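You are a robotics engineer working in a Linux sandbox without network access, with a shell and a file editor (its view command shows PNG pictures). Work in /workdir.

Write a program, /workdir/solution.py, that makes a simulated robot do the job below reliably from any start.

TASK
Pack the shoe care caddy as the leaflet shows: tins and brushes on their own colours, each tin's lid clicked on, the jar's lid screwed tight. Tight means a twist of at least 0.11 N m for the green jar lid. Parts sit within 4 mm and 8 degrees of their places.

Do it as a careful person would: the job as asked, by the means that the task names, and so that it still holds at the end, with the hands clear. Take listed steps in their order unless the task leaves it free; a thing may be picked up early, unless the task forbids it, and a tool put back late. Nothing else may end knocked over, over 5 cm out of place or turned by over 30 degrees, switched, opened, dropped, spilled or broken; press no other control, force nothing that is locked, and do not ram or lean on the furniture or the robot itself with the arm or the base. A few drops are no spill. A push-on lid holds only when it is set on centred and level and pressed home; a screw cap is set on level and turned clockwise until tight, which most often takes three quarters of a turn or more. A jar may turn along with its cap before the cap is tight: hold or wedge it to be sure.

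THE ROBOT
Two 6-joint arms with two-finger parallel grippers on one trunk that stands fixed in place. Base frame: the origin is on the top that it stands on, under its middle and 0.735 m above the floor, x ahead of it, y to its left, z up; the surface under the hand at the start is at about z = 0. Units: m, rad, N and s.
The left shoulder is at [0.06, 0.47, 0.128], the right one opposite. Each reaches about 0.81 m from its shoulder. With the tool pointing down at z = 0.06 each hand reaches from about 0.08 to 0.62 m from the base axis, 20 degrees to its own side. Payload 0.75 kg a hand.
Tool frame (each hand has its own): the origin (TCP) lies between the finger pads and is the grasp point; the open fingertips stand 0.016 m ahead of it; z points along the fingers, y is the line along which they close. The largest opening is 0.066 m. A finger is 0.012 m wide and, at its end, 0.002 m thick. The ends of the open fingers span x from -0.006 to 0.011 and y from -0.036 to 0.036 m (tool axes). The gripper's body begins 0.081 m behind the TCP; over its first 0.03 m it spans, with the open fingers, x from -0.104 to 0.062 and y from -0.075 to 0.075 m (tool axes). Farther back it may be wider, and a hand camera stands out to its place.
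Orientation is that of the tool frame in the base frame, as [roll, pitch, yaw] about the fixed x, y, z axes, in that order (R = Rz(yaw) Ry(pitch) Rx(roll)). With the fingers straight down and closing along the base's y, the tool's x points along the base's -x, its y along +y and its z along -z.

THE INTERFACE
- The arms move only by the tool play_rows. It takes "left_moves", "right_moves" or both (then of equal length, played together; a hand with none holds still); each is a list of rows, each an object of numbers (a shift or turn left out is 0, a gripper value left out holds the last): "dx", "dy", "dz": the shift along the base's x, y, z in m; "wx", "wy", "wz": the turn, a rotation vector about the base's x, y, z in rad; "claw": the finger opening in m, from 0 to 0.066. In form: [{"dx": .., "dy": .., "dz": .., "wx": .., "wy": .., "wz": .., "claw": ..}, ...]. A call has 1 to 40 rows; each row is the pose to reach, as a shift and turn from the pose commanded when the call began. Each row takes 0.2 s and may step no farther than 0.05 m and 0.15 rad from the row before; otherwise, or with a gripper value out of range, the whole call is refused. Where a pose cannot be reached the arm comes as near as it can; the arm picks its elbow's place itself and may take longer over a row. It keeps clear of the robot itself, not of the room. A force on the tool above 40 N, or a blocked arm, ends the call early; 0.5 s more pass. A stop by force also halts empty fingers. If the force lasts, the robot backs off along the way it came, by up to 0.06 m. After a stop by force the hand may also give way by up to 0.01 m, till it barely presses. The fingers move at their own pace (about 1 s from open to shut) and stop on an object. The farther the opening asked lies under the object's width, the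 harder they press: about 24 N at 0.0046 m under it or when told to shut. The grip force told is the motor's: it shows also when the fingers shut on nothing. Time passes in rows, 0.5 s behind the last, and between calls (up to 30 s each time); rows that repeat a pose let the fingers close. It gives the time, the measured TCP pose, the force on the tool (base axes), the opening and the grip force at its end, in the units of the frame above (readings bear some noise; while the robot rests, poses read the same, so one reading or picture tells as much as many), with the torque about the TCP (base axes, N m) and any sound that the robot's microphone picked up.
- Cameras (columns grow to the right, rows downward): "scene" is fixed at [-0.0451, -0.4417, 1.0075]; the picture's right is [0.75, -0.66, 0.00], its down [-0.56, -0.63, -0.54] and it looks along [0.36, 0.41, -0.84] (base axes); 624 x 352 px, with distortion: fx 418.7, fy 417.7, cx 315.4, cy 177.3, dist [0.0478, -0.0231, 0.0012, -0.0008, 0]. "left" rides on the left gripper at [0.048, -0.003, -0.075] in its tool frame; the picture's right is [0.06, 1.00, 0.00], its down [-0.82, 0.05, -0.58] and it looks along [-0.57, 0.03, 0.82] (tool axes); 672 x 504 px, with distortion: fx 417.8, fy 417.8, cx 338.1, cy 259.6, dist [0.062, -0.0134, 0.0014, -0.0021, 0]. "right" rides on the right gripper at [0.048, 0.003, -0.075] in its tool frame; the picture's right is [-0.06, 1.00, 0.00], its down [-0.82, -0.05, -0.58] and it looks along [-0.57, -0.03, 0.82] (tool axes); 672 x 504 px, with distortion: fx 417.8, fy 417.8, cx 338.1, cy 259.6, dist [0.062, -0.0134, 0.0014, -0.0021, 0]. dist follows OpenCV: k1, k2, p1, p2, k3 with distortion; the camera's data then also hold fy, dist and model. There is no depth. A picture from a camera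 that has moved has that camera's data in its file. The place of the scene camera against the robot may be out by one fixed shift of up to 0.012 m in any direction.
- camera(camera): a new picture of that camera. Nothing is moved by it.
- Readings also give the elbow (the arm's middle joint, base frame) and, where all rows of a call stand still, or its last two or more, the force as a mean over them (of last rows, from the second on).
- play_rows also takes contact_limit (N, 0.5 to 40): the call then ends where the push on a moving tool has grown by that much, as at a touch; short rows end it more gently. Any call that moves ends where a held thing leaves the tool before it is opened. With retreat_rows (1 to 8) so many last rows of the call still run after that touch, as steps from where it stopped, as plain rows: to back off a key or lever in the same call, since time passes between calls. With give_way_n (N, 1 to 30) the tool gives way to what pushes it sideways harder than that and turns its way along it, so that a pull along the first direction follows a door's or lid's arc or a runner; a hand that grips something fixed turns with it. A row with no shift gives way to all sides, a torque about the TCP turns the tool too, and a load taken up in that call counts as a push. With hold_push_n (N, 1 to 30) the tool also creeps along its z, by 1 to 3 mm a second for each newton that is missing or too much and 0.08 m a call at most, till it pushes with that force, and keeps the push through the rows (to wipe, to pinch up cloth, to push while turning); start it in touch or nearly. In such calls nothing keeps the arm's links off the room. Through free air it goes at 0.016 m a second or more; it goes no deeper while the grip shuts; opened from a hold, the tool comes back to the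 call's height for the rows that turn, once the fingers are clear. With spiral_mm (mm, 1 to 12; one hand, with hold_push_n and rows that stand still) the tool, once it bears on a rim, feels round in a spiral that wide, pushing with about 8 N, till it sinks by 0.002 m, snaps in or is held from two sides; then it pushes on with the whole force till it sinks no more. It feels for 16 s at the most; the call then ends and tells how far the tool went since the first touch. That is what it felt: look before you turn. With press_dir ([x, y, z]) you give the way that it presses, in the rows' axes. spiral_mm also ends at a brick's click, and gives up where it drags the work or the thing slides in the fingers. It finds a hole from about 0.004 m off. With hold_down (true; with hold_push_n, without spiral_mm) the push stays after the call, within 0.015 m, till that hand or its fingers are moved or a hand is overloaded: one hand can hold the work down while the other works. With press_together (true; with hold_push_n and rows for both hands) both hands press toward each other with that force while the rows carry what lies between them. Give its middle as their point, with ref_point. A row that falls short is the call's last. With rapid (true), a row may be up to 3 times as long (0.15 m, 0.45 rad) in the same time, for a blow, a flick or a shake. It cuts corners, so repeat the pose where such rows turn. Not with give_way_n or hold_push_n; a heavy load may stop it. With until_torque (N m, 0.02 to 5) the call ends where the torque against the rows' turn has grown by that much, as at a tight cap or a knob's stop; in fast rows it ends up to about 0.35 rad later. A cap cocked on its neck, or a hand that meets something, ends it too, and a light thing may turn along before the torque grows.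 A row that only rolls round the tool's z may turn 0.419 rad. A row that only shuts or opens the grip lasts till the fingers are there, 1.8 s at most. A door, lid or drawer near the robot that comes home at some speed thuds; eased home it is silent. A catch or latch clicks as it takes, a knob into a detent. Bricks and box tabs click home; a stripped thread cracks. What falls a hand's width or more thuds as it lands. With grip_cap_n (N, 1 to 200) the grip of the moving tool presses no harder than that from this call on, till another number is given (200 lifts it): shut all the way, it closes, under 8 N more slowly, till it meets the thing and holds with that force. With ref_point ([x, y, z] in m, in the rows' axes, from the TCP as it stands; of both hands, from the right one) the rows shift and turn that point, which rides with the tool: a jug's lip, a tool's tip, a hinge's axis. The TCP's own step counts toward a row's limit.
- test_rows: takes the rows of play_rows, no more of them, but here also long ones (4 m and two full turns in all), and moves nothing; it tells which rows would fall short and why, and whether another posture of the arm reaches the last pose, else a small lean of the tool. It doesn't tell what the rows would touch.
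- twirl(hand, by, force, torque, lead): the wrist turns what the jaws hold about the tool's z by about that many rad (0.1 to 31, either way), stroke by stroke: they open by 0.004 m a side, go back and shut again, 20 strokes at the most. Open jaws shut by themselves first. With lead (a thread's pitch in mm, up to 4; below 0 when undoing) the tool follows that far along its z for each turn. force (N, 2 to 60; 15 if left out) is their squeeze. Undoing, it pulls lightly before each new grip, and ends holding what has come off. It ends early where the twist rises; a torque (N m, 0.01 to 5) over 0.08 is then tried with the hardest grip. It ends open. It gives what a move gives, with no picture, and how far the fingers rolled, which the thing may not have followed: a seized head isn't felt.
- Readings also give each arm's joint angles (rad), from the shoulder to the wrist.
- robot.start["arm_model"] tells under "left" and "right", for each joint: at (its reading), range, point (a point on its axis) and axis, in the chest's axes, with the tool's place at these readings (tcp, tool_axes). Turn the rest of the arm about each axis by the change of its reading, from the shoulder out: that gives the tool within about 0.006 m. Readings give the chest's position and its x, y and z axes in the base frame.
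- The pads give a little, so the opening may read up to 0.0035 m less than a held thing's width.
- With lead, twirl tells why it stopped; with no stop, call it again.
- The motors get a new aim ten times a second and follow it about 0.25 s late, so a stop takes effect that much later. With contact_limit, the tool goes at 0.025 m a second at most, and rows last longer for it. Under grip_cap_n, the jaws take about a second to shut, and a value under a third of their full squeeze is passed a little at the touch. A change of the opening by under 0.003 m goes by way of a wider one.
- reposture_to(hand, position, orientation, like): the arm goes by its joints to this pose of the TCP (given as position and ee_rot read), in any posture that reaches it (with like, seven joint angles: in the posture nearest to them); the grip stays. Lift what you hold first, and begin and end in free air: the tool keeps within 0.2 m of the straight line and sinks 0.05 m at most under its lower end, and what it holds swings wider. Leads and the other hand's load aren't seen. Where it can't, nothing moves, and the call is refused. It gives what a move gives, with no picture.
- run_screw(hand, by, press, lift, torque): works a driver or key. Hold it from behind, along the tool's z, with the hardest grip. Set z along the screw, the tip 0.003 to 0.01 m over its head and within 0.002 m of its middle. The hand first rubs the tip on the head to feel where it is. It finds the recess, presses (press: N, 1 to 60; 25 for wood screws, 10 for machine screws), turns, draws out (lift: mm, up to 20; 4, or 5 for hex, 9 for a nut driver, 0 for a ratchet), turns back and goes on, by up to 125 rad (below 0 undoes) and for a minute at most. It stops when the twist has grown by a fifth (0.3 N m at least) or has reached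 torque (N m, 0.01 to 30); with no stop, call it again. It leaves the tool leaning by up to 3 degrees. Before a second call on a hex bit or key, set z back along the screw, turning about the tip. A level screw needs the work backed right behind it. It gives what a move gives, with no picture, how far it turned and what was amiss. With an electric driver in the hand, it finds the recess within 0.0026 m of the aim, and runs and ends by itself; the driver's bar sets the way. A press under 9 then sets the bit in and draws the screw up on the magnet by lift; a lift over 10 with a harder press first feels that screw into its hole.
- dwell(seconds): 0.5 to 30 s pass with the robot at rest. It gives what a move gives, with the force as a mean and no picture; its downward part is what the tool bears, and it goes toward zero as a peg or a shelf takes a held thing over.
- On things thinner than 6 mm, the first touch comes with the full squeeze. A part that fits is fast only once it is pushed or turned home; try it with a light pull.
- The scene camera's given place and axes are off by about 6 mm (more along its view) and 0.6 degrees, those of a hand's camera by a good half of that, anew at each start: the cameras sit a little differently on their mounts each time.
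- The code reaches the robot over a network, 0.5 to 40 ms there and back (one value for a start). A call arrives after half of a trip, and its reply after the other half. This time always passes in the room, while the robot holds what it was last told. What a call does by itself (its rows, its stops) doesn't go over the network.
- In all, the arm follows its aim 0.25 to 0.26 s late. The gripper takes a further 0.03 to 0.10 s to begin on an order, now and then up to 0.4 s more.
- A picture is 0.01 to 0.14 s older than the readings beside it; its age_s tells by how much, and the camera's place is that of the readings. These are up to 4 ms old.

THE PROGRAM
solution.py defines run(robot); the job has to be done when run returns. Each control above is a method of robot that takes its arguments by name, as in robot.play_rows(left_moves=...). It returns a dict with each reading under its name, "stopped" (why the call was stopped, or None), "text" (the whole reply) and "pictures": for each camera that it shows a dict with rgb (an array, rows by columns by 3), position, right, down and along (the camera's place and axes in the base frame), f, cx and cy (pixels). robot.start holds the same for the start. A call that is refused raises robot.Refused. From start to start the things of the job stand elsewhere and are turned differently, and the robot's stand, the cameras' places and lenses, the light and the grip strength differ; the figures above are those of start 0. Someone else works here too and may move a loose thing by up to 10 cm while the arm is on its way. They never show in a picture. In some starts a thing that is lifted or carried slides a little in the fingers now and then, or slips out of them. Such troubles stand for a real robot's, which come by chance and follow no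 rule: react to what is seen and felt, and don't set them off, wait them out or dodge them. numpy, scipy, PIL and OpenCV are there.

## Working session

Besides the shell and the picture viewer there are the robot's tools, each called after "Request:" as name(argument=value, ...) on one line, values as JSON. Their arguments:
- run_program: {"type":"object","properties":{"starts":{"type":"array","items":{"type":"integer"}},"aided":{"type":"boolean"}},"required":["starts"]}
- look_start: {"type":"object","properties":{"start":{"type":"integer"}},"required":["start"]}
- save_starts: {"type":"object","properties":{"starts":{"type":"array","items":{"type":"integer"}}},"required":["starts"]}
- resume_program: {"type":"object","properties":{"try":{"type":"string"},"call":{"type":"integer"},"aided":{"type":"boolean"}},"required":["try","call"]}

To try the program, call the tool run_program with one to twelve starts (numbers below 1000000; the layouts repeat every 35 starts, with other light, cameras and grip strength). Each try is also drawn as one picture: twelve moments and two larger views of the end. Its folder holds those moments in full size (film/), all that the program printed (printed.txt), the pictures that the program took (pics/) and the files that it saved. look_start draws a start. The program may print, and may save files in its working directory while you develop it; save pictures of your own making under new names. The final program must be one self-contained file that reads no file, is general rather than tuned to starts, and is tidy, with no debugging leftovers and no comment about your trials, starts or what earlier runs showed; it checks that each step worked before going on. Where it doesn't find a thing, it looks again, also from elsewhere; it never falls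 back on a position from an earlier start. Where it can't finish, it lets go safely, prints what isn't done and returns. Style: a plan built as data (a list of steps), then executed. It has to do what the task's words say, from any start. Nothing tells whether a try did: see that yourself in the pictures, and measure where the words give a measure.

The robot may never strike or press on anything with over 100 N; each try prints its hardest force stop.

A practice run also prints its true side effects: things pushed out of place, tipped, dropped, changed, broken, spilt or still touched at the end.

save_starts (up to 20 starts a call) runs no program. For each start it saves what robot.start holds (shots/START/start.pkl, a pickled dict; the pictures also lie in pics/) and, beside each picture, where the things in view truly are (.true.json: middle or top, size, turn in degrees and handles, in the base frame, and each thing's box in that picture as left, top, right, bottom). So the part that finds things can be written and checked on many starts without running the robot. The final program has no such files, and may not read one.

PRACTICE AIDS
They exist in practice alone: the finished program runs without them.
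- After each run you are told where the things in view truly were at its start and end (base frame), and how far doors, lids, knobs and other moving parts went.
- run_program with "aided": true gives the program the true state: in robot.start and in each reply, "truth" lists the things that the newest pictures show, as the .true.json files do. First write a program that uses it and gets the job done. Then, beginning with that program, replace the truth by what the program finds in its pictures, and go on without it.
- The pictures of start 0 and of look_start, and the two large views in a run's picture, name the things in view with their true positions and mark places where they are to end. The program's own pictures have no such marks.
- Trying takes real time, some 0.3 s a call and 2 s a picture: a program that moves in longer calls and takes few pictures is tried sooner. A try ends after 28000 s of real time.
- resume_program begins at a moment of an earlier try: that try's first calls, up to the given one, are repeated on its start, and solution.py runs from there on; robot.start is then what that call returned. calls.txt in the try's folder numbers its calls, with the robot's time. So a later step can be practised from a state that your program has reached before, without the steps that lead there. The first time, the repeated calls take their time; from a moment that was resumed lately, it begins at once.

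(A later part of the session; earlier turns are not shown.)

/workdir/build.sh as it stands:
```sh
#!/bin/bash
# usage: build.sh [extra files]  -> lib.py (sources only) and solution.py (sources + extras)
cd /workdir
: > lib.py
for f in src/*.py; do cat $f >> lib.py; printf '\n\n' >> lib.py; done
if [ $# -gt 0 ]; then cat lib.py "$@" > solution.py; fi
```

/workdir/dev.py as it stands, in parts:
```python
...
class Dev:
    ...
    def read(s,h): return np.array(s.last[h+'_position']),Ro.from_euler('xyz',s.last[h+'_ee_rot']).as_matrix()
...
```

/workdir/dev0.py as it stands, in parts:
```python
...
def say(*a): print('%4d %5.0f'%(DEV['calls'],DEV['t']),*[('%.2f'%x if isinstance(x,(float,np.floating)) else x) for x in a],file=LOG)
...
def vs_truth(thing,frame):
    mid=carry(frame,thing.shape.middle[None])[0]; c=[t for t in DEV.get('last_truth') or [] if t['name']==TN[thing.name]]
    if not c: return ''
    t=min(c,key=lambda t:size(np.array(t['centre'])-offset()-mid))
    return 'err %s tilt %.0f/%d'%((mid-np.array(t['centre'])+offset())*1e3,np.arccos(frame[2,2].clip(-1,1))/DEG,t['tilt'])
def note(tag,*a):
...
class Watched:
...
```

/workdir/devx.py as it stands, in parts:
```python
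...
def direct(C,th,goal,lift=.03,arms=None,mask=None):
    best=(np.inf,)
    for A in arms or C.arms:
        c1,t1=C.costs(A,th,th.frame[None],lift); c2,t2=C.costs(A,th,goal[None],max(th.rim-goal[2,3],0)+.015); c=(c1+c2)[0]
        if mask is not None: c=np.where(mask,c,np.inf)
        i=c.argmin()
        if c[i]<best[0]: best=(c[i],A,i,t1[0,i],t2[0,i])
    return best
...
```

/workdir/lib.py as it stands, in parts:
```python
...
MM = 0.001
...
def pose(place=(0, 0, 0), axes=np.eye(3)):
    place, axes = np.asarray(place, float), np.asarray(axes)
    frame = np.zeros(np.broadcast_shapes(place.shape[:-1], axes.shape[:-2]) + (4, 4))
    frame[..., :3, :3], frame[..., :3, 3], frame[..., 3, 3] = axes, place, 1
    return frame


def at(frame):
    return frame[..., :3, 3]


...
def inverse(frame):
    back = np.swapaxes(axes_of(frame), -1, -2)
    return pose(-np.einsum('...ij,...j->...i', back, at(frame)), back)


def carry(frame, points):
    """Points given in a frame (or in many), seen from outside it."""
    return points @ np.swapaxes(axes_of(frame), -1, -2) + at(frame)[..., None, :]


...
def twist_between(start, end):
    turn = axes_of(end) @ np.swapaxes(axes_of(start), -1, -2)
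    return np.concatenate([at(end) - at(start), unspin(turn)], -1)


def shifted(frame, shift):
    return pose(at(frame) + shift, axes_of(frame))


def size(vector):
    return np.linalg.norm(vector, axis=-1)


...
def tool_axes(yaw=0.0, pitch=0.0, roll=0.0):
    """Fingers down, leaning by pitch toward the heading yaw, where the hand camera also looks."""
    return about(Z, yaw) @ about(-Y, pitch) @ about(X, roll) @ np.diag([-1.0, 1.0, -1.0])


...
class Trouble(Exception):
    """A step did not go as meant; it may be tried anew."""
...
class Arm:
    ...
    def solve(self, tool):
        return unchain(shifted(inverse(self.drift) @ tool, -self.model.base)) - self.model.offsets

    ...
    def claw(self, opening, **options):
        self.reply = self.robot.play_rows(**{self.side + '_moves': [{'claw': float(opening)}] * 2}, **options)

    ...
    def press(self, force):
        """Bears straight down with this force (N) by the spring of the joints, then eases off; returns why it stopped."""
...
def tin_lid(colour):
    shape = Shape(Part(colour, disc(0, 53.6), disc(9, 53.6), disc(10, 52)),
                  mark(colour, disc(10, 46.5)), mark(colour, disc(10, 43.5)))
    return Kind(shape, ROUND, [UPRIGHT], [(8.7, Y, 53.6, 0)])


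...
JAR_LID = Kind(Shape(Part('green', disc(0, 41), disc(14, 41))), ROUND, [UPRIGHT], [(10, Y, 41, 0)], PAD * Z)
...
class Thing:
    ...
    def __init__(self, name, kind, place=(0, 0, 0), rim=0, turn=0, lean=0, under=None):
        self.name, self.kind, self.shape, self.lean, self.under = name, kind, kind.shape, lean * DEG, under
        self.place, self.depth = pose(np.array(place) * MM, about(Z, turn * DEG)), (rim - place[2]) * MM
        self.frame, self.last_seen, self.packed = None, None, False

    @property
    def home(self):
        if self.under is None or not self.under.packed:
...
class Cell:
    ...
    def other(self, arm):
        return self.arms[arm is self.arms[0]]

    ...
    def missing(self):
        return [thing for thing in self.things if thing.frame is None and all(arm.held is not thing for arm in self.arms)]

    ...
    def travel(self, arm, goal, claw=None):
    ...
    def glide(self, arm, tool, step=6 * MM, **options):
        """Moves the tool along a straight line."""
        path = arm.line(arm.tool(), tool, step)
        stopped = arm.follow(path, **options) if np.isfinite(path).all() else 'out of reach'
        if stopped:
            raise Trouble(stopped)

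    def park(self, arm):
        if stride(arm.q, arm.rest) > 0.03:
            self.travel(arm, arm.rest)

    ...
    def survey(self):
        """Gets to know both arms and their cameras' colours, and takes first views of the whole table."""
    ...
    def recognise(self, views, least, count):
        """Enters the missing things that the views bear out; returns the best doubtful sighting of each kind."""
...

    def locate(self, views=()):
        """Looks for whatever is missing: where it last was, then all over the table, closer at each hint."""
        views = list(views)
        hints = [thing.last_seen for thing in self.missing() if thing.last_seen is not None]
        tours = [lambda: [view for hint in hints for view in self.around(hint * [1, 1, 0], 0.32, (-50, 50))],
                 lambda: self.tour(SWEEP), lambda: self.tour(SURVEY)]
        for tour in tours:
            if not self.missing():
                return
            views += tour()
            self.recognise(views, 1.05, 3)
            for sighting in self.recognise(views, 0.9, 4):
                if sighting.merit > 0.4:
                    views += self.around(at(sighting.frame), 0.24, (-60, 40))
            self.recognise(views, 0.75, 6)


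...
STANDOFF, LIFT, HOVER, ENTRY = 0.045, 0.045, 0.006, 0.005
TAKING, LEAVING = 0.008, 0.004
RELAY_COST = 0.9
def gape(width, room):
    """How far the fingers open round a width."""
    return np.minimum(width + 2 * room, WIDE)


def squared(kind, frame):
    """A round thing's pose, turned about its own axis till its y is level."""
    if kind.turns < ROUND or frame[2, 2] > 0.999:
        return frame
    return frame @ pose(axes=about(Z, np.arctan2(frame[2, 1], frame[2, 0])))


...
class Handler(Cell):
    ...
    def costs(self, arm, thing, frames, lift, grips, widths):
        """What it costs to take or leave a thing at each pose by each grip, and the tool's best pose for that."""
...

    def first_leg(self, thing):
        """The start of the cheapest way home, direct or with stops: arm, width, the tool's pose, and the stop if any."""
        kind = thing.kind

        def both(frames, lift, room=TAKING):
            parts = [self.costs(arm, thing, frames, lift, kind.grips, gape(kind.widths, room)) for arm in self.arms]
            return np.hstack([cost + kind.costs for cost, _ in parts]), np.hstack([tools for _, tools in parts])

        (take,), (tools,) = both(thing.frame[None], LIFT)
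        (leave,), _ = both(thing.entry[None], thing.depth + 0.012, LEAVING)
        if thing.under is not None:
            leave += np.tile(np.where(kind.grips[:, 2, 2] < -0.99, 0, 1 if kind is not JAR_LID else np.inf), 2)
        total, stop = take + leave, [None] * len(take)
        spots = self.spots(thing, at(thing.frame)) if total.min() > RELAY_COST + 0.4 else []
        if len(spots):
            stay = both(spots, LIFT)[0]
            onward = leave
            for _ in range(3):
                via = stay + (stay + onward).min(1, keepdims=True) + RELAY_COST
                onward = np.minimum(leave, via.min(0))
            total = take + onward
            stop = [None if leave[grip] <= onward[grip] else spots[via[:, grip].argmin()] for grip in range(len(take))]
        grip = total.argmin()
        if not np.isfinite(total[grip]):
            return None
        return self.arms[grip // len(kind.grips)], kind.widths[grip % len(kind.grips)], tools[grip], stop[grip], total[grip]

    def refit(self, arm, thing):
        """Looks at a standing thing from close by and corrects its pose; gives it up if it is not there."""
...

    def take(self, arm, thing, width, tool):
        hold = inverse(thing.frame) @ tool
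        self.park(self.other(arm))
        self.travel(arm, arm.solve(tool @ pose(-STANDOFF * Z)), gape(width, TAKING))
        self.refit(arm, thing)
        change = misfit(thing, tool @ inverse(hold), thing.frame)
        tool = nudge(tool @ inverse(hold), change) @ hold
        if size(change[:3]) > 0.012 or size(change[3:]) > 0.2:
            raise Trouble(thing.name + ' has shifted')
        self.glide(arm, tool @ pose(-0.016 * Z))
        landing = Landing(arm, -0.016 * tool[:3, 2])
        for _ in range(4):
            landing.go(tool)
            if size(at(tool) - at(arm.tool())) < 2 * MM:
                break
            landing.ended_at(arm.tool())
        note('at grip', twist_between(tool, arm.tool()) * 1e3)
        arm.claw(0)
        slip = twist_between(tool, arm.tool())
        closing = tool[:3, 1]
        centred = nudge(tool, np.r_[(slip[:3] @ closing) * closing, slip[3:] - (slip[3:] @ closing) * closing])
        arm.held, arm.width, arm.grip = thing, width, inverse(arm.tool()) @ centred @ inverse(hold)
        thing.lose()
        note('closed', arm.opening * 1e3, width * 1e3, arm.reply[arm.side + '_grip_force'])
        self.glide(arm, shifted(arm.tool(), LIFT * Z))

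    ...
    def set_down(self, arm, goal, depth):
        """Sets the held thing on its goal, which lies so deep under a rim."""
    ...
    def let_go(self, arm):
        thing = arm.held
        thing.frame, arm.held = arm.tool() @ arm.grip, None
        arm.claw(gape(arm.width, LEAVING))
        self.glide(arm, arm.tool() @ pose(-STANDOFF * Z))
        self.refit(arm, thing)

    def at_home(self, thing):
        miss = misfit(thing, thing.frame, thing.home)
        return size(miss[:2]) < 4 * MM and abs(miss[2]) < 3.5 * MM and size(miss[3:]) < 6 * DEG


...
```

```bash
cd /workdir && mkdir -p bak/c5a && cp src/*.py bak/c5a/ && python3 - <<'E'
import re
def sub(f,a,b):
    s=open(f).read(); assert s.count(a)==1,(f,a,s.count(a)); open(f,'w').write(s.replace(a,b))
sub('src/d_models.py',"[(8.7, Y, 53.6, 0)]","[(8.7, Y, 53.6, 0), (10.5, Y, 53.6, 0.6)]")
sub('src/d_models.py',"self.frame, self.last_seen, self.packed = None, None, False\n\n    @property\n    def home","self.frame, self.last_seen, self.packed, self.fast = None, None, False, False\n\n    @property\n    def home")
sub('src/g_cell.py',"def locate(self, views=()):\n        \"\"\"Looks for whatever is missing: where it last was, then all over the table, closer at each hint.\"\"\"",
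 "def locate(self, wanted, views=()):\n        \"\"\"Looks for missing things: where they last were, then all over the table, closer at each hint.\"\"\"")
sub('src/g_cell.py',"hints = [thing.last_seen for thing in self.missing() if thing.last_seen is not None]","hints = [thing.last_seen for thing in wanted if thing.frame is None and thing.last_seen is not None]")
sub('src/g_cell.py',"            if not self.missing():\n                return\n","            if all(thing.frame is not None for thing in wanted):\n                return\n")
sub('src/h_pack.py',"def first_leg(self, thing):","def first_leg(self, thing, aside=False):")
sub('src/h_pack.py',"""        if thing.under is not None:
            leave += np.tile(np.where(kind.grips[:, 2, 2] < -0.99, 0, 1 if kind is not JAR_LID else np.inf), 2)
        total, stop = take + leave, [None] * len(take)
        spots = self.spots(thing, at(thing.frame)) if total.min() > RELAY_COST + 0.4 else []
""","""        direct = leave + (np.inf if aside else 0)
        total, stop = take + direct, [None] * len(take)
        spots = self.spots(thing, at(thing.frame)) if total.min() > RELAY_COST + 0.4 else []
        spots = spots[size(at(spots) - at(thing.frame)) > 0.1] if aside else spots
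""")
sub('src/h_pack.py',"""            total = take + onward
            stop = [None if leave[grip] <= onward[grip] else""","""            onward = np.minimum(direct, via.min(0))
            total = take + onward
            stop = [None if direct[grip] <= onward[grip] else""")
sub('src/h_pack.py',"""    def take(self, arm, thing, width, tool):
        hold = inverse(thing.frame) @ tool
        self.park(self.other(arm))
        self.travel(arm, arm.solve(tool @ pose(-STANDOFF * Z)), gape(width, TAKING))
""","""    def approach(self, arm, thing, tool, opening):
        \"\"\"Brings the tool to a pose at a thing, as corrected by a last look; returns the corrected pose.\"\"\"
        hold = inverse(thing.frame) @ tool
        self.park(self.other(arm))
        self.travel(arm, arm.solve(tool @ pose(-STANDOFF * Z)), opening)
""")
sub('src/h_pack.py',"""        note('at grip', twist_between(tool, arm.tool()) * 1e3)
        arm.claw(0)
""","""        note('at grip', twist_between(tool, arm.tool()) * 1e3)
        return tool

    def take(self, arm, thing, width, tool):
        hold = inverse(thing.frame) @ tool
        tool = self.approach(arm, thing, tool, gape(width, TAKING))
        arm.claw(0)
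""")
sub('src/h_pack.py',"""        arm.claw(gape(arm.width, LEAVING))
        self.glide(arm, arm.tool() @ pose(-STANDOFF * Z))
        self.refit(arm, thing)
""","""        arm.claw(gape(arm.width, LEAVING))
        self.withdraw(arm, thing)

    def withdraw(self, arm, thing):
        self.glide(arm, arm.tool() @ pose(-STANDOFF * Z))
        self.refit(arm, thing)
""")
E
cat > src/i_job.py <<'E'
# ---------------------------------------------------------------- the job

POKE = pose((10 + 16.7 + 2) * MM * Z - 2.8 * MM * X * -1, tool_axes())
TIGHT = 0.2


class Packer(Handler):
    """The steps of the job."""

    def named(self, name):
        return next(thing for thing in self.things if thing.name == name)

    def find(self, thing):
        self.locate([thing])
        if thing.frame is None:
            raise Trouble(thing.name + ' is not to be found')
        thing.frame = squared(thing.kind, thing.frame)

    def move(self, thing, leg):
        arm, width, tool, stop, cost = leg
        note('LEG', thing.name, arm.side, cost, 'from', at(thing.frame) * 1e3, 'z', tool[:3, 2] * 100, 'to', 'home' if stop is None else at(stop) * 1e3)
        self.take(arm, thing, width, tool)
        self.set_down(arm, *((thing.entry, thing.depth) if stop is None else (stop, 0)))
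        self.let_go(arm)

    def place(self, thing):
        """Gets a thing to its place, by as many legs as it takes."""
        for _ in range(5):
            self.find(thing)
            thing.packed = self.at_home(thing)
            if thing.packed:
                return
            leg = self.first_leg(thing)
            if leg is None:
                raise Trouble(thing.name + ' is out of reach')
            self.move(thing, leg)
        raise Trouble(thing.name + ' does not stay in its place')

    def reach(self, lid, grip, opening):
        """Brings the arm that suits it best to a pose at a lid."""
        options = [self.costs(arm, lid, lid.frame[None], 0.02, grip[None], np.array([opening])) for arm in self.arms]
        arm, (cost, tools) = min(zip(self.arms, options), key=lambda option: option[1][0].min())
        if not np.isfinite(cost).all():
            raise Trouble(lid.name + ' is out of reach')
        self.approach(arm, lid, tools[0, 0], opening)
        return arm

    def click(self, lid):
        """Presses a lid home with the shut fingertips."""
        arm = self.reach(lid, POKE, 0.0)
        for force in (8, 14, 20, 26, 32):
            arm.press(force)
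            note('press', force, arm.reply['text'], set(arm.reply))
            lid.fast = 'click' in arm.reply['text']
            if lid.fast:
                break
        self.withdraw(arm, lid)
        note('lid at', at(lid.frame) * 1e3)

    def screw(self, lid):
        """Turns a lid clockwise until it is tight."""
        arm = self.reach(lid, lid.kind.grips[lid.kind.grips[:, 2, 2].argmin()], gape(lid.kind.widths[0], LEAVING))
        for _ in range(2):
            arm.reply = self.robot.twirl(hand=arm.side, by=12, force=20, torque=TIGHT, lead=3)
            note('twirl', arm.reply['text'], set(arm.reply), at(arm.tool()) * 1e3)
        arm.slack = np.zeros(6)
        self.withdraw(arm, lid)
        note('lid at', at(lid.frame) * 1e3)

    def recover(self):
        for arm in self.arms:
            thing = arm.held
            if thing is not None and arm.opening > arm.width - 0.006:
                self.glide(arm, shifted(arm.tool(), 0.04 * Z))
                spots = self.spots(thing, at(arm.tool()))
                cost = self.costs(arm, thing, spots, LIFT, inverse(arm.grip)[None], gape(np.array([arm.width]), LEAVING))[0]
                self.set_down(arm, spots[cost.argmin()], 0)
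                self.let_go(arm)
            elif thing is not None:
                arm.held, thing.last_seen = None, at(arm.tool())
                arm.claw(gape(arm.width, LEAVING))
                self.glide(arm, shifted(arm.tool(), 0.04 * Z))
E
sed -i 's/POKE = .*/POKE = pose(np.array([2.8, 0, 28.7]) * MM, tool_axes())/' src/i_job.py
cat > exp8.py <<'E'
def run(robot):
    robot=Watched(robot); C=Packer(robot); DEV['cell']=C; L,R=C.arms
    import os; say(os.getcwd(),os.getpid(),os.cpu_count())
    views=C.survey(); say('survey done',time.process_time())
    for least,count in((1.05,3),(.9,4),(.75,6)): C.recognise(views,least,count)
    say('missing',[t.name for t in C.missing()],time.process_time())
    for t in C.things: say(t.name,None if t.frame is None else at(t.frame)*1e3,'' if t.frame is None else vs_truth(t,t.frame))
    for act,n in STEPS:
        for attempt in range(2):
            try: getattr(C,act)(C.named(n)); say('DONE',act,n); break
            except Trouble as e:
                say('TROUBLE',n,e)
                try: C.recover()
                except Trouble as e: say('RECOVER FAILED',e); return
    for A in C.arms: C.park(A)
    say('cpu',time.process_time())
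STEPS=[('place','red tin'),('place','red lid'),('click','red lid'),('place','jar'),('place','jar lid'),('screw','jar lid')]
E
./build.sh dev0.py exp8.py; cd /tmp && OMP_NUM_THREADS=1 python3 -c "
import sys; sys.path.insert(0,'/workdir')
from lib import *
print(POKE, carry(POKE,np.array([[2.8,0,16.7]])*MM))"
(for i in $(seq 1 40); do sleep 30; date; free -m | head -2; ps aux --sort=-rss | head -6 | cut -c1-200; done > /tmp/mon.txt 2>&1 &)
```

```text
[[-1.      0.      0.      0.0028]
 [ 0.      1.      0.      0.    ]
 [ 0.      0.     -1.      0.0287]
 [ 0.      0.      0.      1.    ]] [[0.    0.    0.012]]
```

Request:
run_program(starts=[0,2,5,8], aided=true)

```text
start 0: the program ran to its end; ended at 858 s after 398 calls; force stops 0; side effects: cream jar is still touched; picture: runs/016_start0/film.png
truly, at the start (base frame, m): red wax tin middle [0.45, 0.497, 0.016], turned -112.0 degrees; blue wax tin middle [0.387, 0.264, 0.019], turned -90.0 degrees; yellow wax tin middle [0.384, 0.364, 0.019], turned -170.0 degrees; shoe cream jar middle [0.264, 0.267, 0.033], turned -79.0 degrees; black travel brush middle [0.292, -0.218, 0.025], turned -88.0 degrees; beige travel brush middle [0.555, -0.248, 0.02], turned -94.0 degrees; dauber brush middle [0.513, 0.138, 0.06], turned 64.0 degrees; dauber brush middle [0.515, -0.026, 0.06], turned 129.0 degrees; pocket horn middle [0.449, -0.299, 0.072], turned -90.0 degrees; suede eraser middle [0.469, -0.442, 0.01], turned 21.0 degrees; proofing stick middle [0.22, -0.207, 0.047], turned 61.0 degrees; red wax lid middle [0.498, 0.268, 0.013], turned -104.0 degrees; blue wax lid middle [0.318, 0.463, 0.013], turned 148.0 degrees; yellow wax lid middle [0.202, 0.345, 0.012], turned -27.0 degrees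; green jar lid middle [0.509, 0.357, 0.015], turned -105.0 degrees; drying block middle [0.452, -0.243, 0.023], turned -90.0 degrees
truly, at the end (base frame, m): red wax tin middle [0.298, 0.159, 0.033], turned 79.0 degrees; blue wax tin middle [0.387, 0.264, 0.019], turned -90.0 degrees; yellow wax tin middle [0.384, 0.364, 0.019], turned -170.0 degrees; shoe cream jar middle [0.152, 0.186, 0.028], turned 88.0 degrees; black travel brush middle [0.292, -0.218, 0.025], turned -88.0 degrees; beige travel brush middle [0.555, -0.248, 0.02], turned -94.0 degrees; dauber brush middle [0.513, 0.138, 0.06], turned 64.0 degrees; dauber brush middle [0.515, -0.026, 0.06], turned 129.0 degrees; pocket horn middle [0.449, -0.299, 0.072], turned -90.0 degrees; suede eraser middle [0.469, -0.442, 0.01], turned 21.0 degrees; proofing stick middle [0.22, -0.207, 0.047], turned 61.0 degrees; red wax lid middle [0.298, 0.159, 0.042], turned 48.0 degrees; blue wax lid middle [0.318, 0.463, 0.013], turned 148.0 degrees; yellow wax lid middle [0.202, 0.345, 0.012], turned -27.0 degrees; green jar lid middle [0.509, 0.357, 0.015], turned -105.0 degrees; blue work board middle [0.367, 0.042, 0.004], turned -90.0 degrees

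start 2: the program crashed; ended at 628 s after 208 calls; force stops 0; side effects: cream jar is still touched; picture: runs/016_start2/film.png
truly, at the start (base frame, m): red wax tin middle [0.383, 0.374, 0.019], turned 98.0 degrees; blue wax tin middle [0.498, 0.442, 0.019], turned 156.0 degrees; yellow wax tin middle [0.195, 0.508, 0.011], turned 39.0 degrees; shoe cream jar middle [0.489, 0.242, 0.033], turned 173.0 degrees; black travel brush middle [0.199, -0.358, 0.024], turned 42.0 degrees; beige travel brush middle [0.318, -0.329, 0.025], turned -96.0 degrees; dauber brush middle [0.511, 0.149, 0.06], turned -81.0 degrees; dauber brush middle [0.501, -0.032, 0.06], turned -107.0 degrees; pocket horn middle [0.449, -0.299, 0.072], turned -90.0 degrees; suede eraser middle [0.408, -0.387, 0.037], turned -144.0 degrees; proofing stick middle [0.159, -0.191, 0.013], turned -90.0 degrees; red wax lid middle [0.203, 0.112, 0.012], turned 108.0 degrees; blue wax lid middle [0.416, 0.464, 0.013], turned 112.0 degrees; yellow wax lid middle [0.202, 0.419, 0.012], turned 124.0 degrees; green jar lid middle [0.55, 0.317, 0.007], turned 171.0 degrees; drying block middle [0.452, -0.243, 0.023], turned -90.0 degrees
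truly, at the end (base frame, m): blue wax tin middle [0.498, 0.442, 0.019], turned 156.0 degrees; yellow wax tin middle [0.195, 0.508, 0.011], turned 39.0 degrees; shoe cream jar middle [0.304, -0.077, 0.085], turned -105.0 degrees; black travel brush middle [0.199, -0.358, 0.024], turned 42.0 degrees; beige travel brush middle [0.318, -0.329, 0.025], turned -96.0 degrees; dauber brush middle [0.511, 0.149, 0.06], turned -81.0 degrees; dauber brush middle [0.501, -0.032, 0.06], turned -107.0 degrees; pocket horn middle [0.449, -0.299, 0.072], turned -90.0 degrees; suede eraser middle [0.408, -0.387, 0.037], turned -144.0 degrees; proofing stick middle [0.159, -0.191, 0.013], turned -90.0 degrees; red wax lid middle [0.298, 0.158, 0.042], turned 17.0 degrees; blue wax lid middle [0.416, 0.464, 0.013], turned 112.0 degrees; yellow wax lid middle [0.202, 0.419, 0.012], turned 124.0 degrees; green jar lid middle [0.303, -0.08, 0.105], turned -104.0 degrees; shoe care caddy middle [0.358, 0.042, 0.031], turned -90.0 degrees; blue work board middle [0.367, 0.042, 0.004], turned -90.0 degrees
Traceback (most recent call last):
  File "solution.py", line 1658, in run
    try: getattr(C,act)(C.named(n)); say('DONE',act,n); break
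         ~~~~~~~~~~~~~~^^^^^^^^^^^^
  File "solution.py", line 1589, in screw
    arm = self.reach(lid, lid.kind.grips[lid.kind.grips[:, 2, 2].argmin()], gape(lid.kind.widths[0], LEAVING))
  File "solution.py", line 1568, in reach
    options = [self.costs(arm, lid, lid.frame[None], 0.02, grip[None], np.array([opening])) for arm in self.arms]
                                    ~~~~~~~~~^^^^^^
TypeError: 'NoneType' object is not subscriptable

start 5: the program crashed; ended at 526 s after 157 calls; force stops 1, the hardest at 40 N; side effects: cream lid is still touched; picture: runs/016_start5/film.png
truly, at the start (base frame, m): red wax tin middle [0.558, 0.442, 0.011], turned 24.0 degrees; blue wax tin middle [0.202, -0.004, 0.018], turned -56.0 degrees; yellow wax tin middle [0.605, 0.288, 0.011], turned -65.0 degrees; shoe cream jar middle [0.362, 0.341, 0.033], turned 43.0 degrees; black travel brush middle [0.233, -0.245, 0.025], turned 12.0 degrees; beige travel brush middle [0.358, -0.33, 0.025], turned -69.0 degrees; dauber brush middle [0.156, -0.324, 0.014], turned 82.0 degrees; dauber brush middle [0.424, -0.421, 0.06], turned -6.0 degrees; pocket horn middle [0.449, -0.349, 0.072], turned -90.0 degrees; suede eraser middle [0.238, -0.47, 0.029], turned 163.0 degrees; proofing stick middle [0.514, -0.361, 0.047], turned 120.0 degrees; red wax lid middle [0.214, 0.382, 0.013], turned 33.0 degrees; blue wax lid middle [0.206, 0.265, 0.013], turned 38.0 degrees; yellow wax lid middle [0.327, 0.481, 0.005], turned -99.0 degrees; green jar lid middle [0.446, 0.332, 0.015], turned -109.0 degrees; shoe care caddy middle [0.358, -0.008, 0.031], turned -90.0 degrees
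truly, at the end (base frame, m): blue wax tin middle [0.202, -0.004, 0.018], turned -56.0 degrees; yellow wax tin middle [0.605, 0.288, 0.011], turned -65.0 degrees; shoe cream jar middle [0.3, -0.129, 0.086], turned 180.0 degrees; black travel brush middle [0.233, -0.245, 0.025], turned 12.0 degrees; beige travel brush middle [0.358, -0.33, 0.025], turned -69.0 degrees; dauber brush middle [0.156, -0.324, 0.014], turned 82.0 degrees; dauber brush middle [0.424, -0.421, 0.06], turned -6.0 degrees; pocket horn middle [0.449, -0.349, 0.072], turned -90.0 degrees; suede eraser middle [0.238, -0.47, 0.029], turned 163.0 degrees; proofing stick middle [0.514, -0.361, 0.047], turned 120.0 degrees; red wax lid middle [0.299, 0.107, 0.042], turned 42.0 degrees; blue wax lid middle [0.206, 0.265, 0.013], turned 38.0 degrees; yellow wax lid middle [0.327, 0.481, 0.005], turned -99.0 degrees; green jar lid middle [0.3, -0.13, 0.107], turned -155.0 degrees; shoe care caddy middle [0.358, -0.008, 0.031], turned -90.0 degrees; blue work board middle [0.367, -0.008, 0.004], turned -90.0 degrees
Traceback (most recent call last):
  File "solution.py", line 1658, in run
    try: getattr(C,act)(C.named(n)); say('DONE',act,n); break
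         ~~~~~~~~~~~~~~^^^^^^^^^^^^
  File "solution.py", line 1589, in screw
    arm = self.reach(lid, lid.kind.grips[lid.kind.grips[:, 2, 2].argmin()], gape(lid.kind.widths[0], LEAVING))
  File "solution.py", line 1568, in reach
    options = [self.costs(arm, lid, lid.frame[None], 0.02, grip[None], np.array([opening])) for arm in self.arms]
                                    ~~~~~~~~~^^^^^^
TypeError: 'NoneType' object is not subscriptable

start 8: the program crashed; ended at 512 s after 142 calls; force stops 0; side effects: cream jar is still touched; picture: runs/016_start8/film.png
truly, at the start (base frame, m): red wax tin middle [0.411, 0.444, 0.019], turned 158.0 degrees; blue wax tin middle [0.403, 0.57, 0.011], turned 150.0 degrees; yellow wax tin middle [0.237, 0.441, 0.019], turned 135.0 degrees; shoe cream jar middle [0.457, 0.26, 0.033], turned -153.0 degrees; black travel brush middle [0.292, -0.218, 0.025], turned -88.0 degrees; beige travel brush middle [0.205, -0.36, 0.025], turned -41.0 degrees; dauber brush middle [0.379, -0.152, 0.06], turned -45.0 degrees; dauber brush middle [0.31, -0.323, 0.06], turned -131.0 degrees; pocket horn middle [0.449, -0.299, 0.072], turned -90.0 degrees; suede eraser middle [0.511, -0.203, 0.037], turned -134.0 degrees; proofing stick middle [0.234, -0.207, 0.047], turned -176.0 degrees; red wax lid middle [0.202, 0.144, 0.012], turned -107.0 degrees; blue wax lid middle [0.201, 0.316, 0.011], turned -115.0 degrees; yellow wax lid middle [0.299, 0.264, 0.013], turned -60.0 degrees; green jar lid middle [0.532, 0.381, 0.013], turned 105.0 degrees; shoe care caddy middle [0.358, 0.042, 0.031], turned -90.0 degrees
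truly, at the end (base frame, m): blue wax tin middle [0.403, 0.57, 0.011], turned 150.0 degrees; shoe cream jar middle [0.299, -0.083, 0.077], turned 171.0 degrees; black travel brush middle [0.292, -0.218, 0.025], turned -88.0 degrees; beige travel brush middle [0.205, -0.36, 0.025], turned -41.0 degrees; dauber brush middle [0.379, -0.152, 0.06], turned -45.0 degrees; dauber brush middle [0.31, -0.323, 0.06], turned -131.0 degrees; pocket horn middle [0.449, -0.299, 0.072], turned -90.0 degrees; suede eraser middle [0.511, -0.203, 0.037], turned -134.0 degrees; proofing stick middle [0.234, -0.207, 0.047], turned -176.0 degrees; red wax lid middle [0.297, 0.157, 0.042], turned 164.0 degrees; blue wax lid middle [0.201, 0.316, 0.011], turned -115.0 degrees; yellow wax lid middle [0.299, 0.264, 0.013], turned -60.0 degrees; green jar lid middle [0.298, -0.086, 0.101], turned 156.0 degrees; shoe care caddy middle [0.357, 0.041, 0.031], turned -90.0 degrees; blue work board middle [0.367, 0.042, 0.004], turned -90.0 degrees; drying block middle [0.452, -0.243, 0.023], turned -90.0 degrees
Traceback (most recent call last):
  File "solution.py", line 1658, in run
    try: getattr(C,act)(C.named(n)); say('DONE',act,n); break
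         ~~~~~~~~~~~~~~^^^^^^^^^^^^
  File "solution.py", line 1589, in screw
    arm = self.reach(lid, lid.kind.grips[lid.kind.grips[:, 2, 2].argmin()], gape(lid.kind.widths[0], LEAVING))
  File "solution.py", line 1568, in reach
    options = [self.costs(arm, lid, lid.frame[None], 0.02, grip[None], np.array([opening])) for arm in self.arms]
                                    ~~~~~~~~~^^^^^^
TypeError: 'NoneType' object is not subscriptable
```

```bash
cd /workdir; sed -n 20,32p /tmp/mon.txt; grep -v "^left_\|^right_\|^chest\|^right j\|^left j" runs/016_start2/notes.txt | cut -c1-230 | head -120
```

```text
               total        used        free      shared  buff/cache   available
Mem:            3984         750        3138          13         321        3234
USER       PID %CPU %MEM    VSZ   RSS TTY      STAT START   TIME COMMAND
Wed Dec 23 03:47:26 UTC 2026
               total        used        free      shared  buff/cache   available
Mem:            3984         770        3108          13         330        3213
USER       PID %CPU %MEM    VSZ   RSS TTY      STAT START   TIME COMMAND
   0     0 /workdir/runs/016_start2 5023 2
  50   137 survey done 6.22
  50   137 missing ['horn'] 23.21
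  50   137 block [  94.2 -285.     8.1] err [ 0.2 -0.1  0.1] tilt 0/0
  50   137 first dauber [153.1 107.1   8. ] err [ 0.2  0.  -0. ] tilt 0/0
  50   137 second dauber [143.1 -73.9   7.9] err [ 0.2  0.1 -0.1] tilt 0/0
  50   137 horn None 
  50   137 eraser [  50.1 -429.3    8. ] err [ 0.  -0.3  0. ] tilt 0/0
  50   137 stick [-159.7 -231.8   13. ] err [ 0.3  0.7 -0. ] tilt 90/90
  50   137 black brush [-156.2 -400.2    7. ] err [ 0.3 -0.4 -0.2] tilt 8/8
  50   137 beige brush [ -39.6 -371.     6.1] err [ 0.2 -0.5 -1.9] tilt 2/0
  50   137 jar [131.4 200.2   7.8] err [ 0.4  0.2 -0.7] tilt 0/0
  50   137 jar lid [191.5 274.4  -0.2] err [-0.5 -0.6 -0.2] tilt 0/0
  50   137 red tin [ 25.3 331.9   8. ] err [ 0.3 -0.1 -0. ] tilt 0/0
  50   137 red lid [-153.2   70.1    7.3] err [0.5 0.  0.1] tilt 16/16
  50   137 blue tin [140.3 399.7   8.2] err [ 0.3 -0.3  0.2] tilt 0/0
  50   137 blue lid [ 58.5 421.7   8. ] err [ 0.5 -0.3 -0. ] tilt 0/0
  50   137 yellow tin [-162.9  466.7    0.1] err [0.1 0.7 0.1] tilt 0/0
  50   137 yellow lid [-155.3  377.5    6.5] err [-0.2  0.1 -0.6] tilt 12/15
  50   137 LEG red tin left 0.42 from [ 25.3 331.9   8. ] z [  -0.   -0. -100.] to home
  53   162     refit p1 red tin cad 0.79 sh 0.73 od 2.24 move [-0.2  0.6  0.1 -2.9 -0.  15.6] err [0.1 0.5 0. ] tilt 0/0
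  55   168 at grip [-1.2  0.4 -0.1  0.4  2.2 -1.8]
  56   170 closed 47.90 50.00 33.10
  60   182     held p2 red tin cad 0.96 sh 0.74 od 1.89 move [ 0.1  0.4 -0.5 -6.9 -3.1 -0.4] err [-0.2 -0.1 -0. ] tilt 0/0
  60   182   lower 15.00 miss [ -0.8   0.1 -13.    5.1   1.5   0. ] tool [-0.8  0.6  1.5]
  62   186     held p3 red tin cad 0.95 sh 0.70 od 1.95 move [ 0.1  0.  -0.2  3.7 -4.3 -0.5] err [ 0.2 -0.2 -0.3] tilt 0/0
  62   186   lower 4.00 miss [ 0.7  0.2 -3.7 -0.7  3.2  0. ] tool [0.8 0.1 0. ]
  64   188     held p4 red tin cad 0.95 sh 0.72 od 1.90 move [-0.   0.1  0.1  5.1 -1.1  0.7] err [ 0.2 -0.2 -0.1] tilt 0/0
  64   188   down [-0.2  1.1  0.1 -4.4  6.1  0. ]
  67   192     refit p5 red tin cad 0.98 sh 0.77 od 2.04 move [ 0.   0.1 -0.2 -1.2  1.3  1. ] err [ 0.2 -0.  -0.3] tilt 0/0
  67   192 DONE place red tin
  67   192 LEG red lid left 0.98 from [-153.2   70.1    7.3] z [ 27.5   0.2 -96.1] to home
  69   199     refit p6 red lid cad 1.00 sh 0.83 od 1.75 move [ 0.1  0.6 -1.   0.1 -4.4  6.5] err [ 0.6  0.6 -0.9] tilt 16/16
  71   206 at grip [ 0.4 -0.2 -0.4  4.5 -0.1 -0.2]
  72   207 closed 53.00 53.60 33.40
  77   225     held p7 red lid cad 0.94 sh 0.59 od 0.96 move [  0.   -0.4   0.6  -1.7 -10.6   4.8] err [-0.2  0.3  0.4] tilt 1/0
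  77   225   lower 13.00 miss [ -0.6   0.8 -14.4   2.4   8.8   0. ] tool [-0.6  0.3 -0.8]
  79   228     held p8 red lid cad 1.00 sh 0.66 od 0.97 move [-0.   0.2 -0.1 18.9  0.5  1.9] err [-0.2 -0.2  0.6] tilt 1/2
  79   228   lower 2.00 miss [  0.5   0.1  -2.6 -22.8   0.7   0. ] tool [ 0.5  0.3 -0.6]
  81   230     held p9 red lid cad 1.00 sh 0.65 od 0.85 move [-0.  -0.   0.  -0.1 -0.5  1.8] err [0.2 0.2 0.6] tilt 1/2
  81   230   down [  0.1   0.6  -0.6 -21.8   4.3   0. ]
  84   235     refit p10 red lid cad 0.95 sh 0.87 od 1.45 move [-0.1  1.1 -0.8 -8.2  5.7 -9.1] err [ 0.1  0.4 -0.3] tilt 1/0
  84   235 DONE place red lid
  86   240     refit p11 red lid cad 1.00 sh 0.98 od 1.61 move [  0.2  -0.2   0.5 -10.9  -5.8  -2.1] err [0.3 0.2 0.2] tilt 0/0
  88   246 at grip [ 0.7  0.8  1.5 -5.  -1.7  1.4]
  89   249 press 8 t: 249.1
heard: snap {'right_ft_force', 'left_opening', 'right_position', 'chest position', 'truth', 'left_elbow', "left joints allow a turn about the tool's z of", 'chest axes', 'left_joint angles', 'right_opening', 'left_position', 'righ
  90   252 press 14 t: 252.0
  91   255 press 20 t: 254.9
  92   258 press 26 t: 257.9
  93   261 press 32 t: 260.8
  95   264     refit p12 red lid cad 0.95 sh 0.97 od 1.55 move [-1.   1.3  0.  -8.4 -1.5  1. ] err [ 0.3 -0.4  0.2] tilt 0/0
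  95   264 lid at [-59.7 115.6  37.2]
  95   264 DONE click red lid
  95   264 LEG jar left 0.37 from [131.4 200.2   7.8] z [ -3.2 -25.8 -96.6] to home
  98   274     refit p13 jar cad 0.75 sh 0.64 od 1.27 move [  0.7  -1.7   0.7   7.8 -33.6   8.1] err [ 0.3 -1.7 -0. ] tilt 2/0
 101   284 at grip [-0.3 -0.3 -1.7 -0.4  0.4 -2.7]
 102   285 closed 43.20 44.00 33.60
 106   297     held p14 jar cad 0.86 sh 0.63 od 1.05 move [-0.6 -0.3 -3.6 26.8 19.5  6.2] err [-0.4 -2.9 -3. ] tilt 2/2
 106   297   lower 15.00 miss [  1.1  -1.8  -7.5 -31.2 -25.5  -5.6] tool [ 0.3 -1.9  3.9]
 108   301     held p15 jar cad 0.90 sh 0.64 od 1.06 move [-1.6  0.1  0.7 -5.1 25.3 -6.9] err [-1.4 -2.6 -2.1] tilt 2/3
 108   301   lower 4.00 miss [  1.9  -0.1  -8.4  10.9 -23.9   5.5] tool [ 0.4 -0.2 -3.7]
 110   305     held p16 jar cad 0.67 sh 0.68 od 1.08 move [-0.3  0.   0.   1.7  7.1 -6.2] err [-1.2 -2.8 -3.5] tilt 0/2
 110   305   lower 4.00 miss [ 0.4  0.8 -7.   3.4 -7.2  4.6] tool [ 0.   0.7 -3. ]
 112   307     held p17 jar cad 0.91 sh 0.57 od 1.07 move [  2.2   1.2  -0.3  75.8 -26.8  11.5] err [ 0.9 -4.4 -2.5] tilt 3/2
 112   307   down [ -2.5   2.2  -6.  -48.5  25.5  -4.5]
 114   310     held p18 jar cad 0.90 sh 0.64 od 1.03 move [-0.1  0.1 -0.1 11.  -2.6  4.2] err [-0.  -4.  -2.8] tilt 3/2
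 114   310   down [ -2.8   3.1  -5.7 -38.8  34.5  -3.4]
 116   313     held p19 jar cad 0.87 sh 0.49 od 0.94 move [-0.4  0.9  0.3 13.8  5.2  0.4] err [ 0.1 -3.8 -2.6] tilt 1/2
 116   313   lower 15.00 miss [ -1.   -1.6 -13.9 -17.   -6.8  -0.5] tool [-1.4 -0.6  1.3]
 118   317     held p20 jar cad 0.89 sh 0.54 od 1.02 move [ -1.1  -0.8  -0.  -17.9  14.6  -6.3] err [-1.8 -3.6 -2. ] tilt 2/3
 118   317   lower 4.00 miss [  1.2   2.1  -8.5  21.1 -17.1   5.9] tool [ 0.   1.3 -4.5]
 120   321     held p21 jar cad 0.73 sh 0.58 od 1.03 move [-0.3 -0.2 -0.  -5.3 -0.2  6.5] err [-0.8 -3.8 -3.4] tilt 0/3
 120   321   lower 4.00 miss [  0.8   1.   -7.1   6.3   0.2 -10.5] tool [ 0.6  0.7 -3.2]
 122   323     held p22 jar cad 0.87 sh 0.51 od 0.96 move [  1.3   3.7   1.2 126.7 -11.2  -1.2] err [ 0.4 -3.1 -1.8] tilt 6/3
 122   323   down [  -0.8   -1.4   -7.8 -102.    15.4  -11.5]
 124   326     held p23 jar cad 0.97 sh 0.49 od 0.92 move [ 0.   0.8  0.4 28.6 -1.4 -0. ] err [ 0.  -3.5 -0.6] tilt 6/3
 124   326   down [  -1.5   -0.1   -8.  -105.5   21.3  -21.2]
 126   330     held p24 jar cad 0.91 sh 0.48 od 0.86 move [-0.3 -0.2 -0.1 -4.4  4.9  3.9] err [ 0.4 -2.7 -1.2] tilt 0/4
 126   330   lower 15.00 miss [  0.8  -0.2 -18.3   2.1  -8.2   0.3] tool [ 0.3 -0.3 -3.4]
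 128   334     held p25 jar cad 0.88 sh 0.50 od 0.82 move [  0.   -1.2  -0.2 -14.8  -1.8  -0.7] err [-0.5 -3.8 -1.6] tilt 1/4
 128   334   lower 4.00 miss [ 0.5  2.3 -6.9 19.   0.1  1.8] tool [ 0.5  1.  -3.1]
 130   336     held p26 jar cad 0.88 sh 0.50 od 0.93 move [ -1.1  -2.   -0.3 -35.8   9.   20.9] err [-1.1 -5.2 -1.6] tilt 4/5
 130   336   down [  2.3   5.   -1.   71.   -9.8 -19.6]
 133   340     refit p27 jar cad 0.95 sh 0.57 od 1.08 move [  3.8   6.5  -2.  191.5 -63.3  35.5] err [ 1.2 -2.4 -1.7] tilt 8/0
 133   340 LEG jar right 0.28 from [ -57.5 -113.4   21. ] z [  5.3  12.1 -99.1] to home
 136   350     refit p28 jar cad 0.96 sh 0.44 od 1.89 move [ -0.8   1.1   1.8  23.1   9.4 -48.8] err [ 0.5 -1.8 -0. ] tilt 9/0
 138   356 at grip [-1.4 -0.5 -0.5  1.2 -2.7  5.9]
 139   358 closed 43.50 44.00 33.40
 143   370     held p29 jar cad 0.82 sh 0.56 od 1.34 move [  0.1   0.4  -1.4  10.   20.9 -22. ] err [ 0.3 -0.9 -0.8] tilt 1/8
 143   370   lower 15.00 miss [ -0.8   3.9 -11.7  -1.7 -21.   27.5] tool [-0.7  4.   1.9]
 145   374     held p30 jar cad 0.96 sh 0.50 od 1.32 move [ 0.  -0.  -0.3  0.9  1.9  0.8] err [-0.6 -0.6  0.6] tilt 0/7
 145   374   lower 15.00 miss [  1.8  -1.5 -15.1  -3.7  -5.9  -2.8] tool [ 1.6 -1.4 -0.4]
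 147   378     held p31 jar cad 0.89 sh 0.62 od 1.33 move [  3.1  -0.   -0.9   3.7 -68.   -0.4] err [ 0.9 -0.4 -0.7] tilt 4/7
 147   378   lower 4.00 miss [-2.6  0.3 -5.8 -2.5 68.   2. ] tool [ 0.5  0.3 -2.7]
 149   380     held p32 jar cad 0.85 sh 0.44 od 1.01 move [ 0.2  0.  -0.3 -1.6 -3.2  5.5] err [ 1.1  0.1 -1.6] tilt 5/12
 149   380   down [ -5.2  -0.4  -3.  -13.6  82.   -3.4]
 151   382     held p33 jar cad 0.93 sh 0.57 od 0.92 move [ -5.6  -0.   -1.8  -1.5 351.5  10.6] err [ 4.1 -0.  -3.9] tilt 15/12
 151   382   down [   0.3   -0.6   -1.4  -24.8 -262.8   -9.4]
 154   387     refit p34 jar cad 0.86 sh 0.51 od 1.85 move [ -0.7   0.1   2.3 -13.9 -38.3   4.2] err [ 2.5 -0.6 -1.4] tilt 13/12
 154   387 LEG jar right 0.18 from [ -60.  -114.4   25.7] z [-22.3   0.9 -97.5] to home
 156   395     refit p35 jar cad 0.96 sh 0.58 od 1.11 move [ -5.7   2.3   2.7  58.2 140.7 -55.7] err [ 0.  -0.   0.2] tilt 21/12
 160   408 at grip [ 0.1  0.3 -0.5 -0.1  2.1  1.9]
 161   410 closed 43.90 44.00 32.80
 166   427     held p36 jar cad 0.94 sh 0.56 od 1.70 move [  0.6  -0.6  -1.   -3.4 -40.7   1.5] err [ 0.7 -1.  -0.8] tilt 2/10
 166   427   lower 15.00 miss [ -0.6   2.1 -13.7   4.6  36.6   2.9] tool [-0.1  1.5  0.3]
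 168   430     held p37 jar cad 0.84 sh 0.50 od 2.08 move [  0.9   0.3   0.4   4.5 -43.3  17.7] err [ 1.3 -0.5 -1. ] tilt 3/7
 168   430   lower 4.00 miss [ -1.4  -2.8  -8.5 -12.7  47.  -20. ] tool [-0.4 -2.2 -4.1]
 170   434     held p38 jar cad 0.75 sh 0.47 od 2.02 move [-1.9  0.5  0.5  8.3 44.8  3.6] err [ 0.  -0.2  0.4] tilt 3/9
 170   434   lower 15.00 miss [  2.1  -0.9 -13.9  -4.1 -44.2  -1.2] tool [ 0.1 -0.6  1.6]
 172   438     held p39 jar cad 0.91 sh 0.58 od 1.97 move [  2.    0.4  -0.5  20.7 -41.9   3.8] err [ 0.1 -0.2 -1. ] tilt 3/6
 172   438   lower 4.00 miss [ -3.2   0.8  -3.5 -19.   45.   -3.8] tool [-1.2  1.1 -0.1]
 174   440     held p40 jar cad 0.85 sh 0.59 od 2.21 move [ -0.5   0.3   0.8   0.3 -17.9  -3.4] err [ 0.6 -0.7 -0.1] tilt 4/2
 174   440   down [ -2.2   0.1  -0.5 -25.1  64.3  -1.3]
 177   444     refit p41 jar cad 0.88 sh 0.51 od 2.57 move [ 0.6  1.5 -0.7 26.  -7.4 16.7] err [ 1.1  0.1 -0.8] tilt 5/0
 177   444 DONE place jar
 177   444 LEG jar lid left 1.12 from [191.5 274.4  -0.2] z [ 25.8  -1.6 -96.6] to home
 180   457     refit p42 jar lid cad 1.00 sh 1.00 od 2.88 move [ 0.8  0.5 -0.1  0.1 -0.3 68.3] err [ 0.3 -0.  -0.3] tilt 0/0
 182   463 at grip [ 0.2 -0.4  0.7 -4.1 -2.3 -3. ]
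 183   465 closed 39.80 41.00 32.50
```

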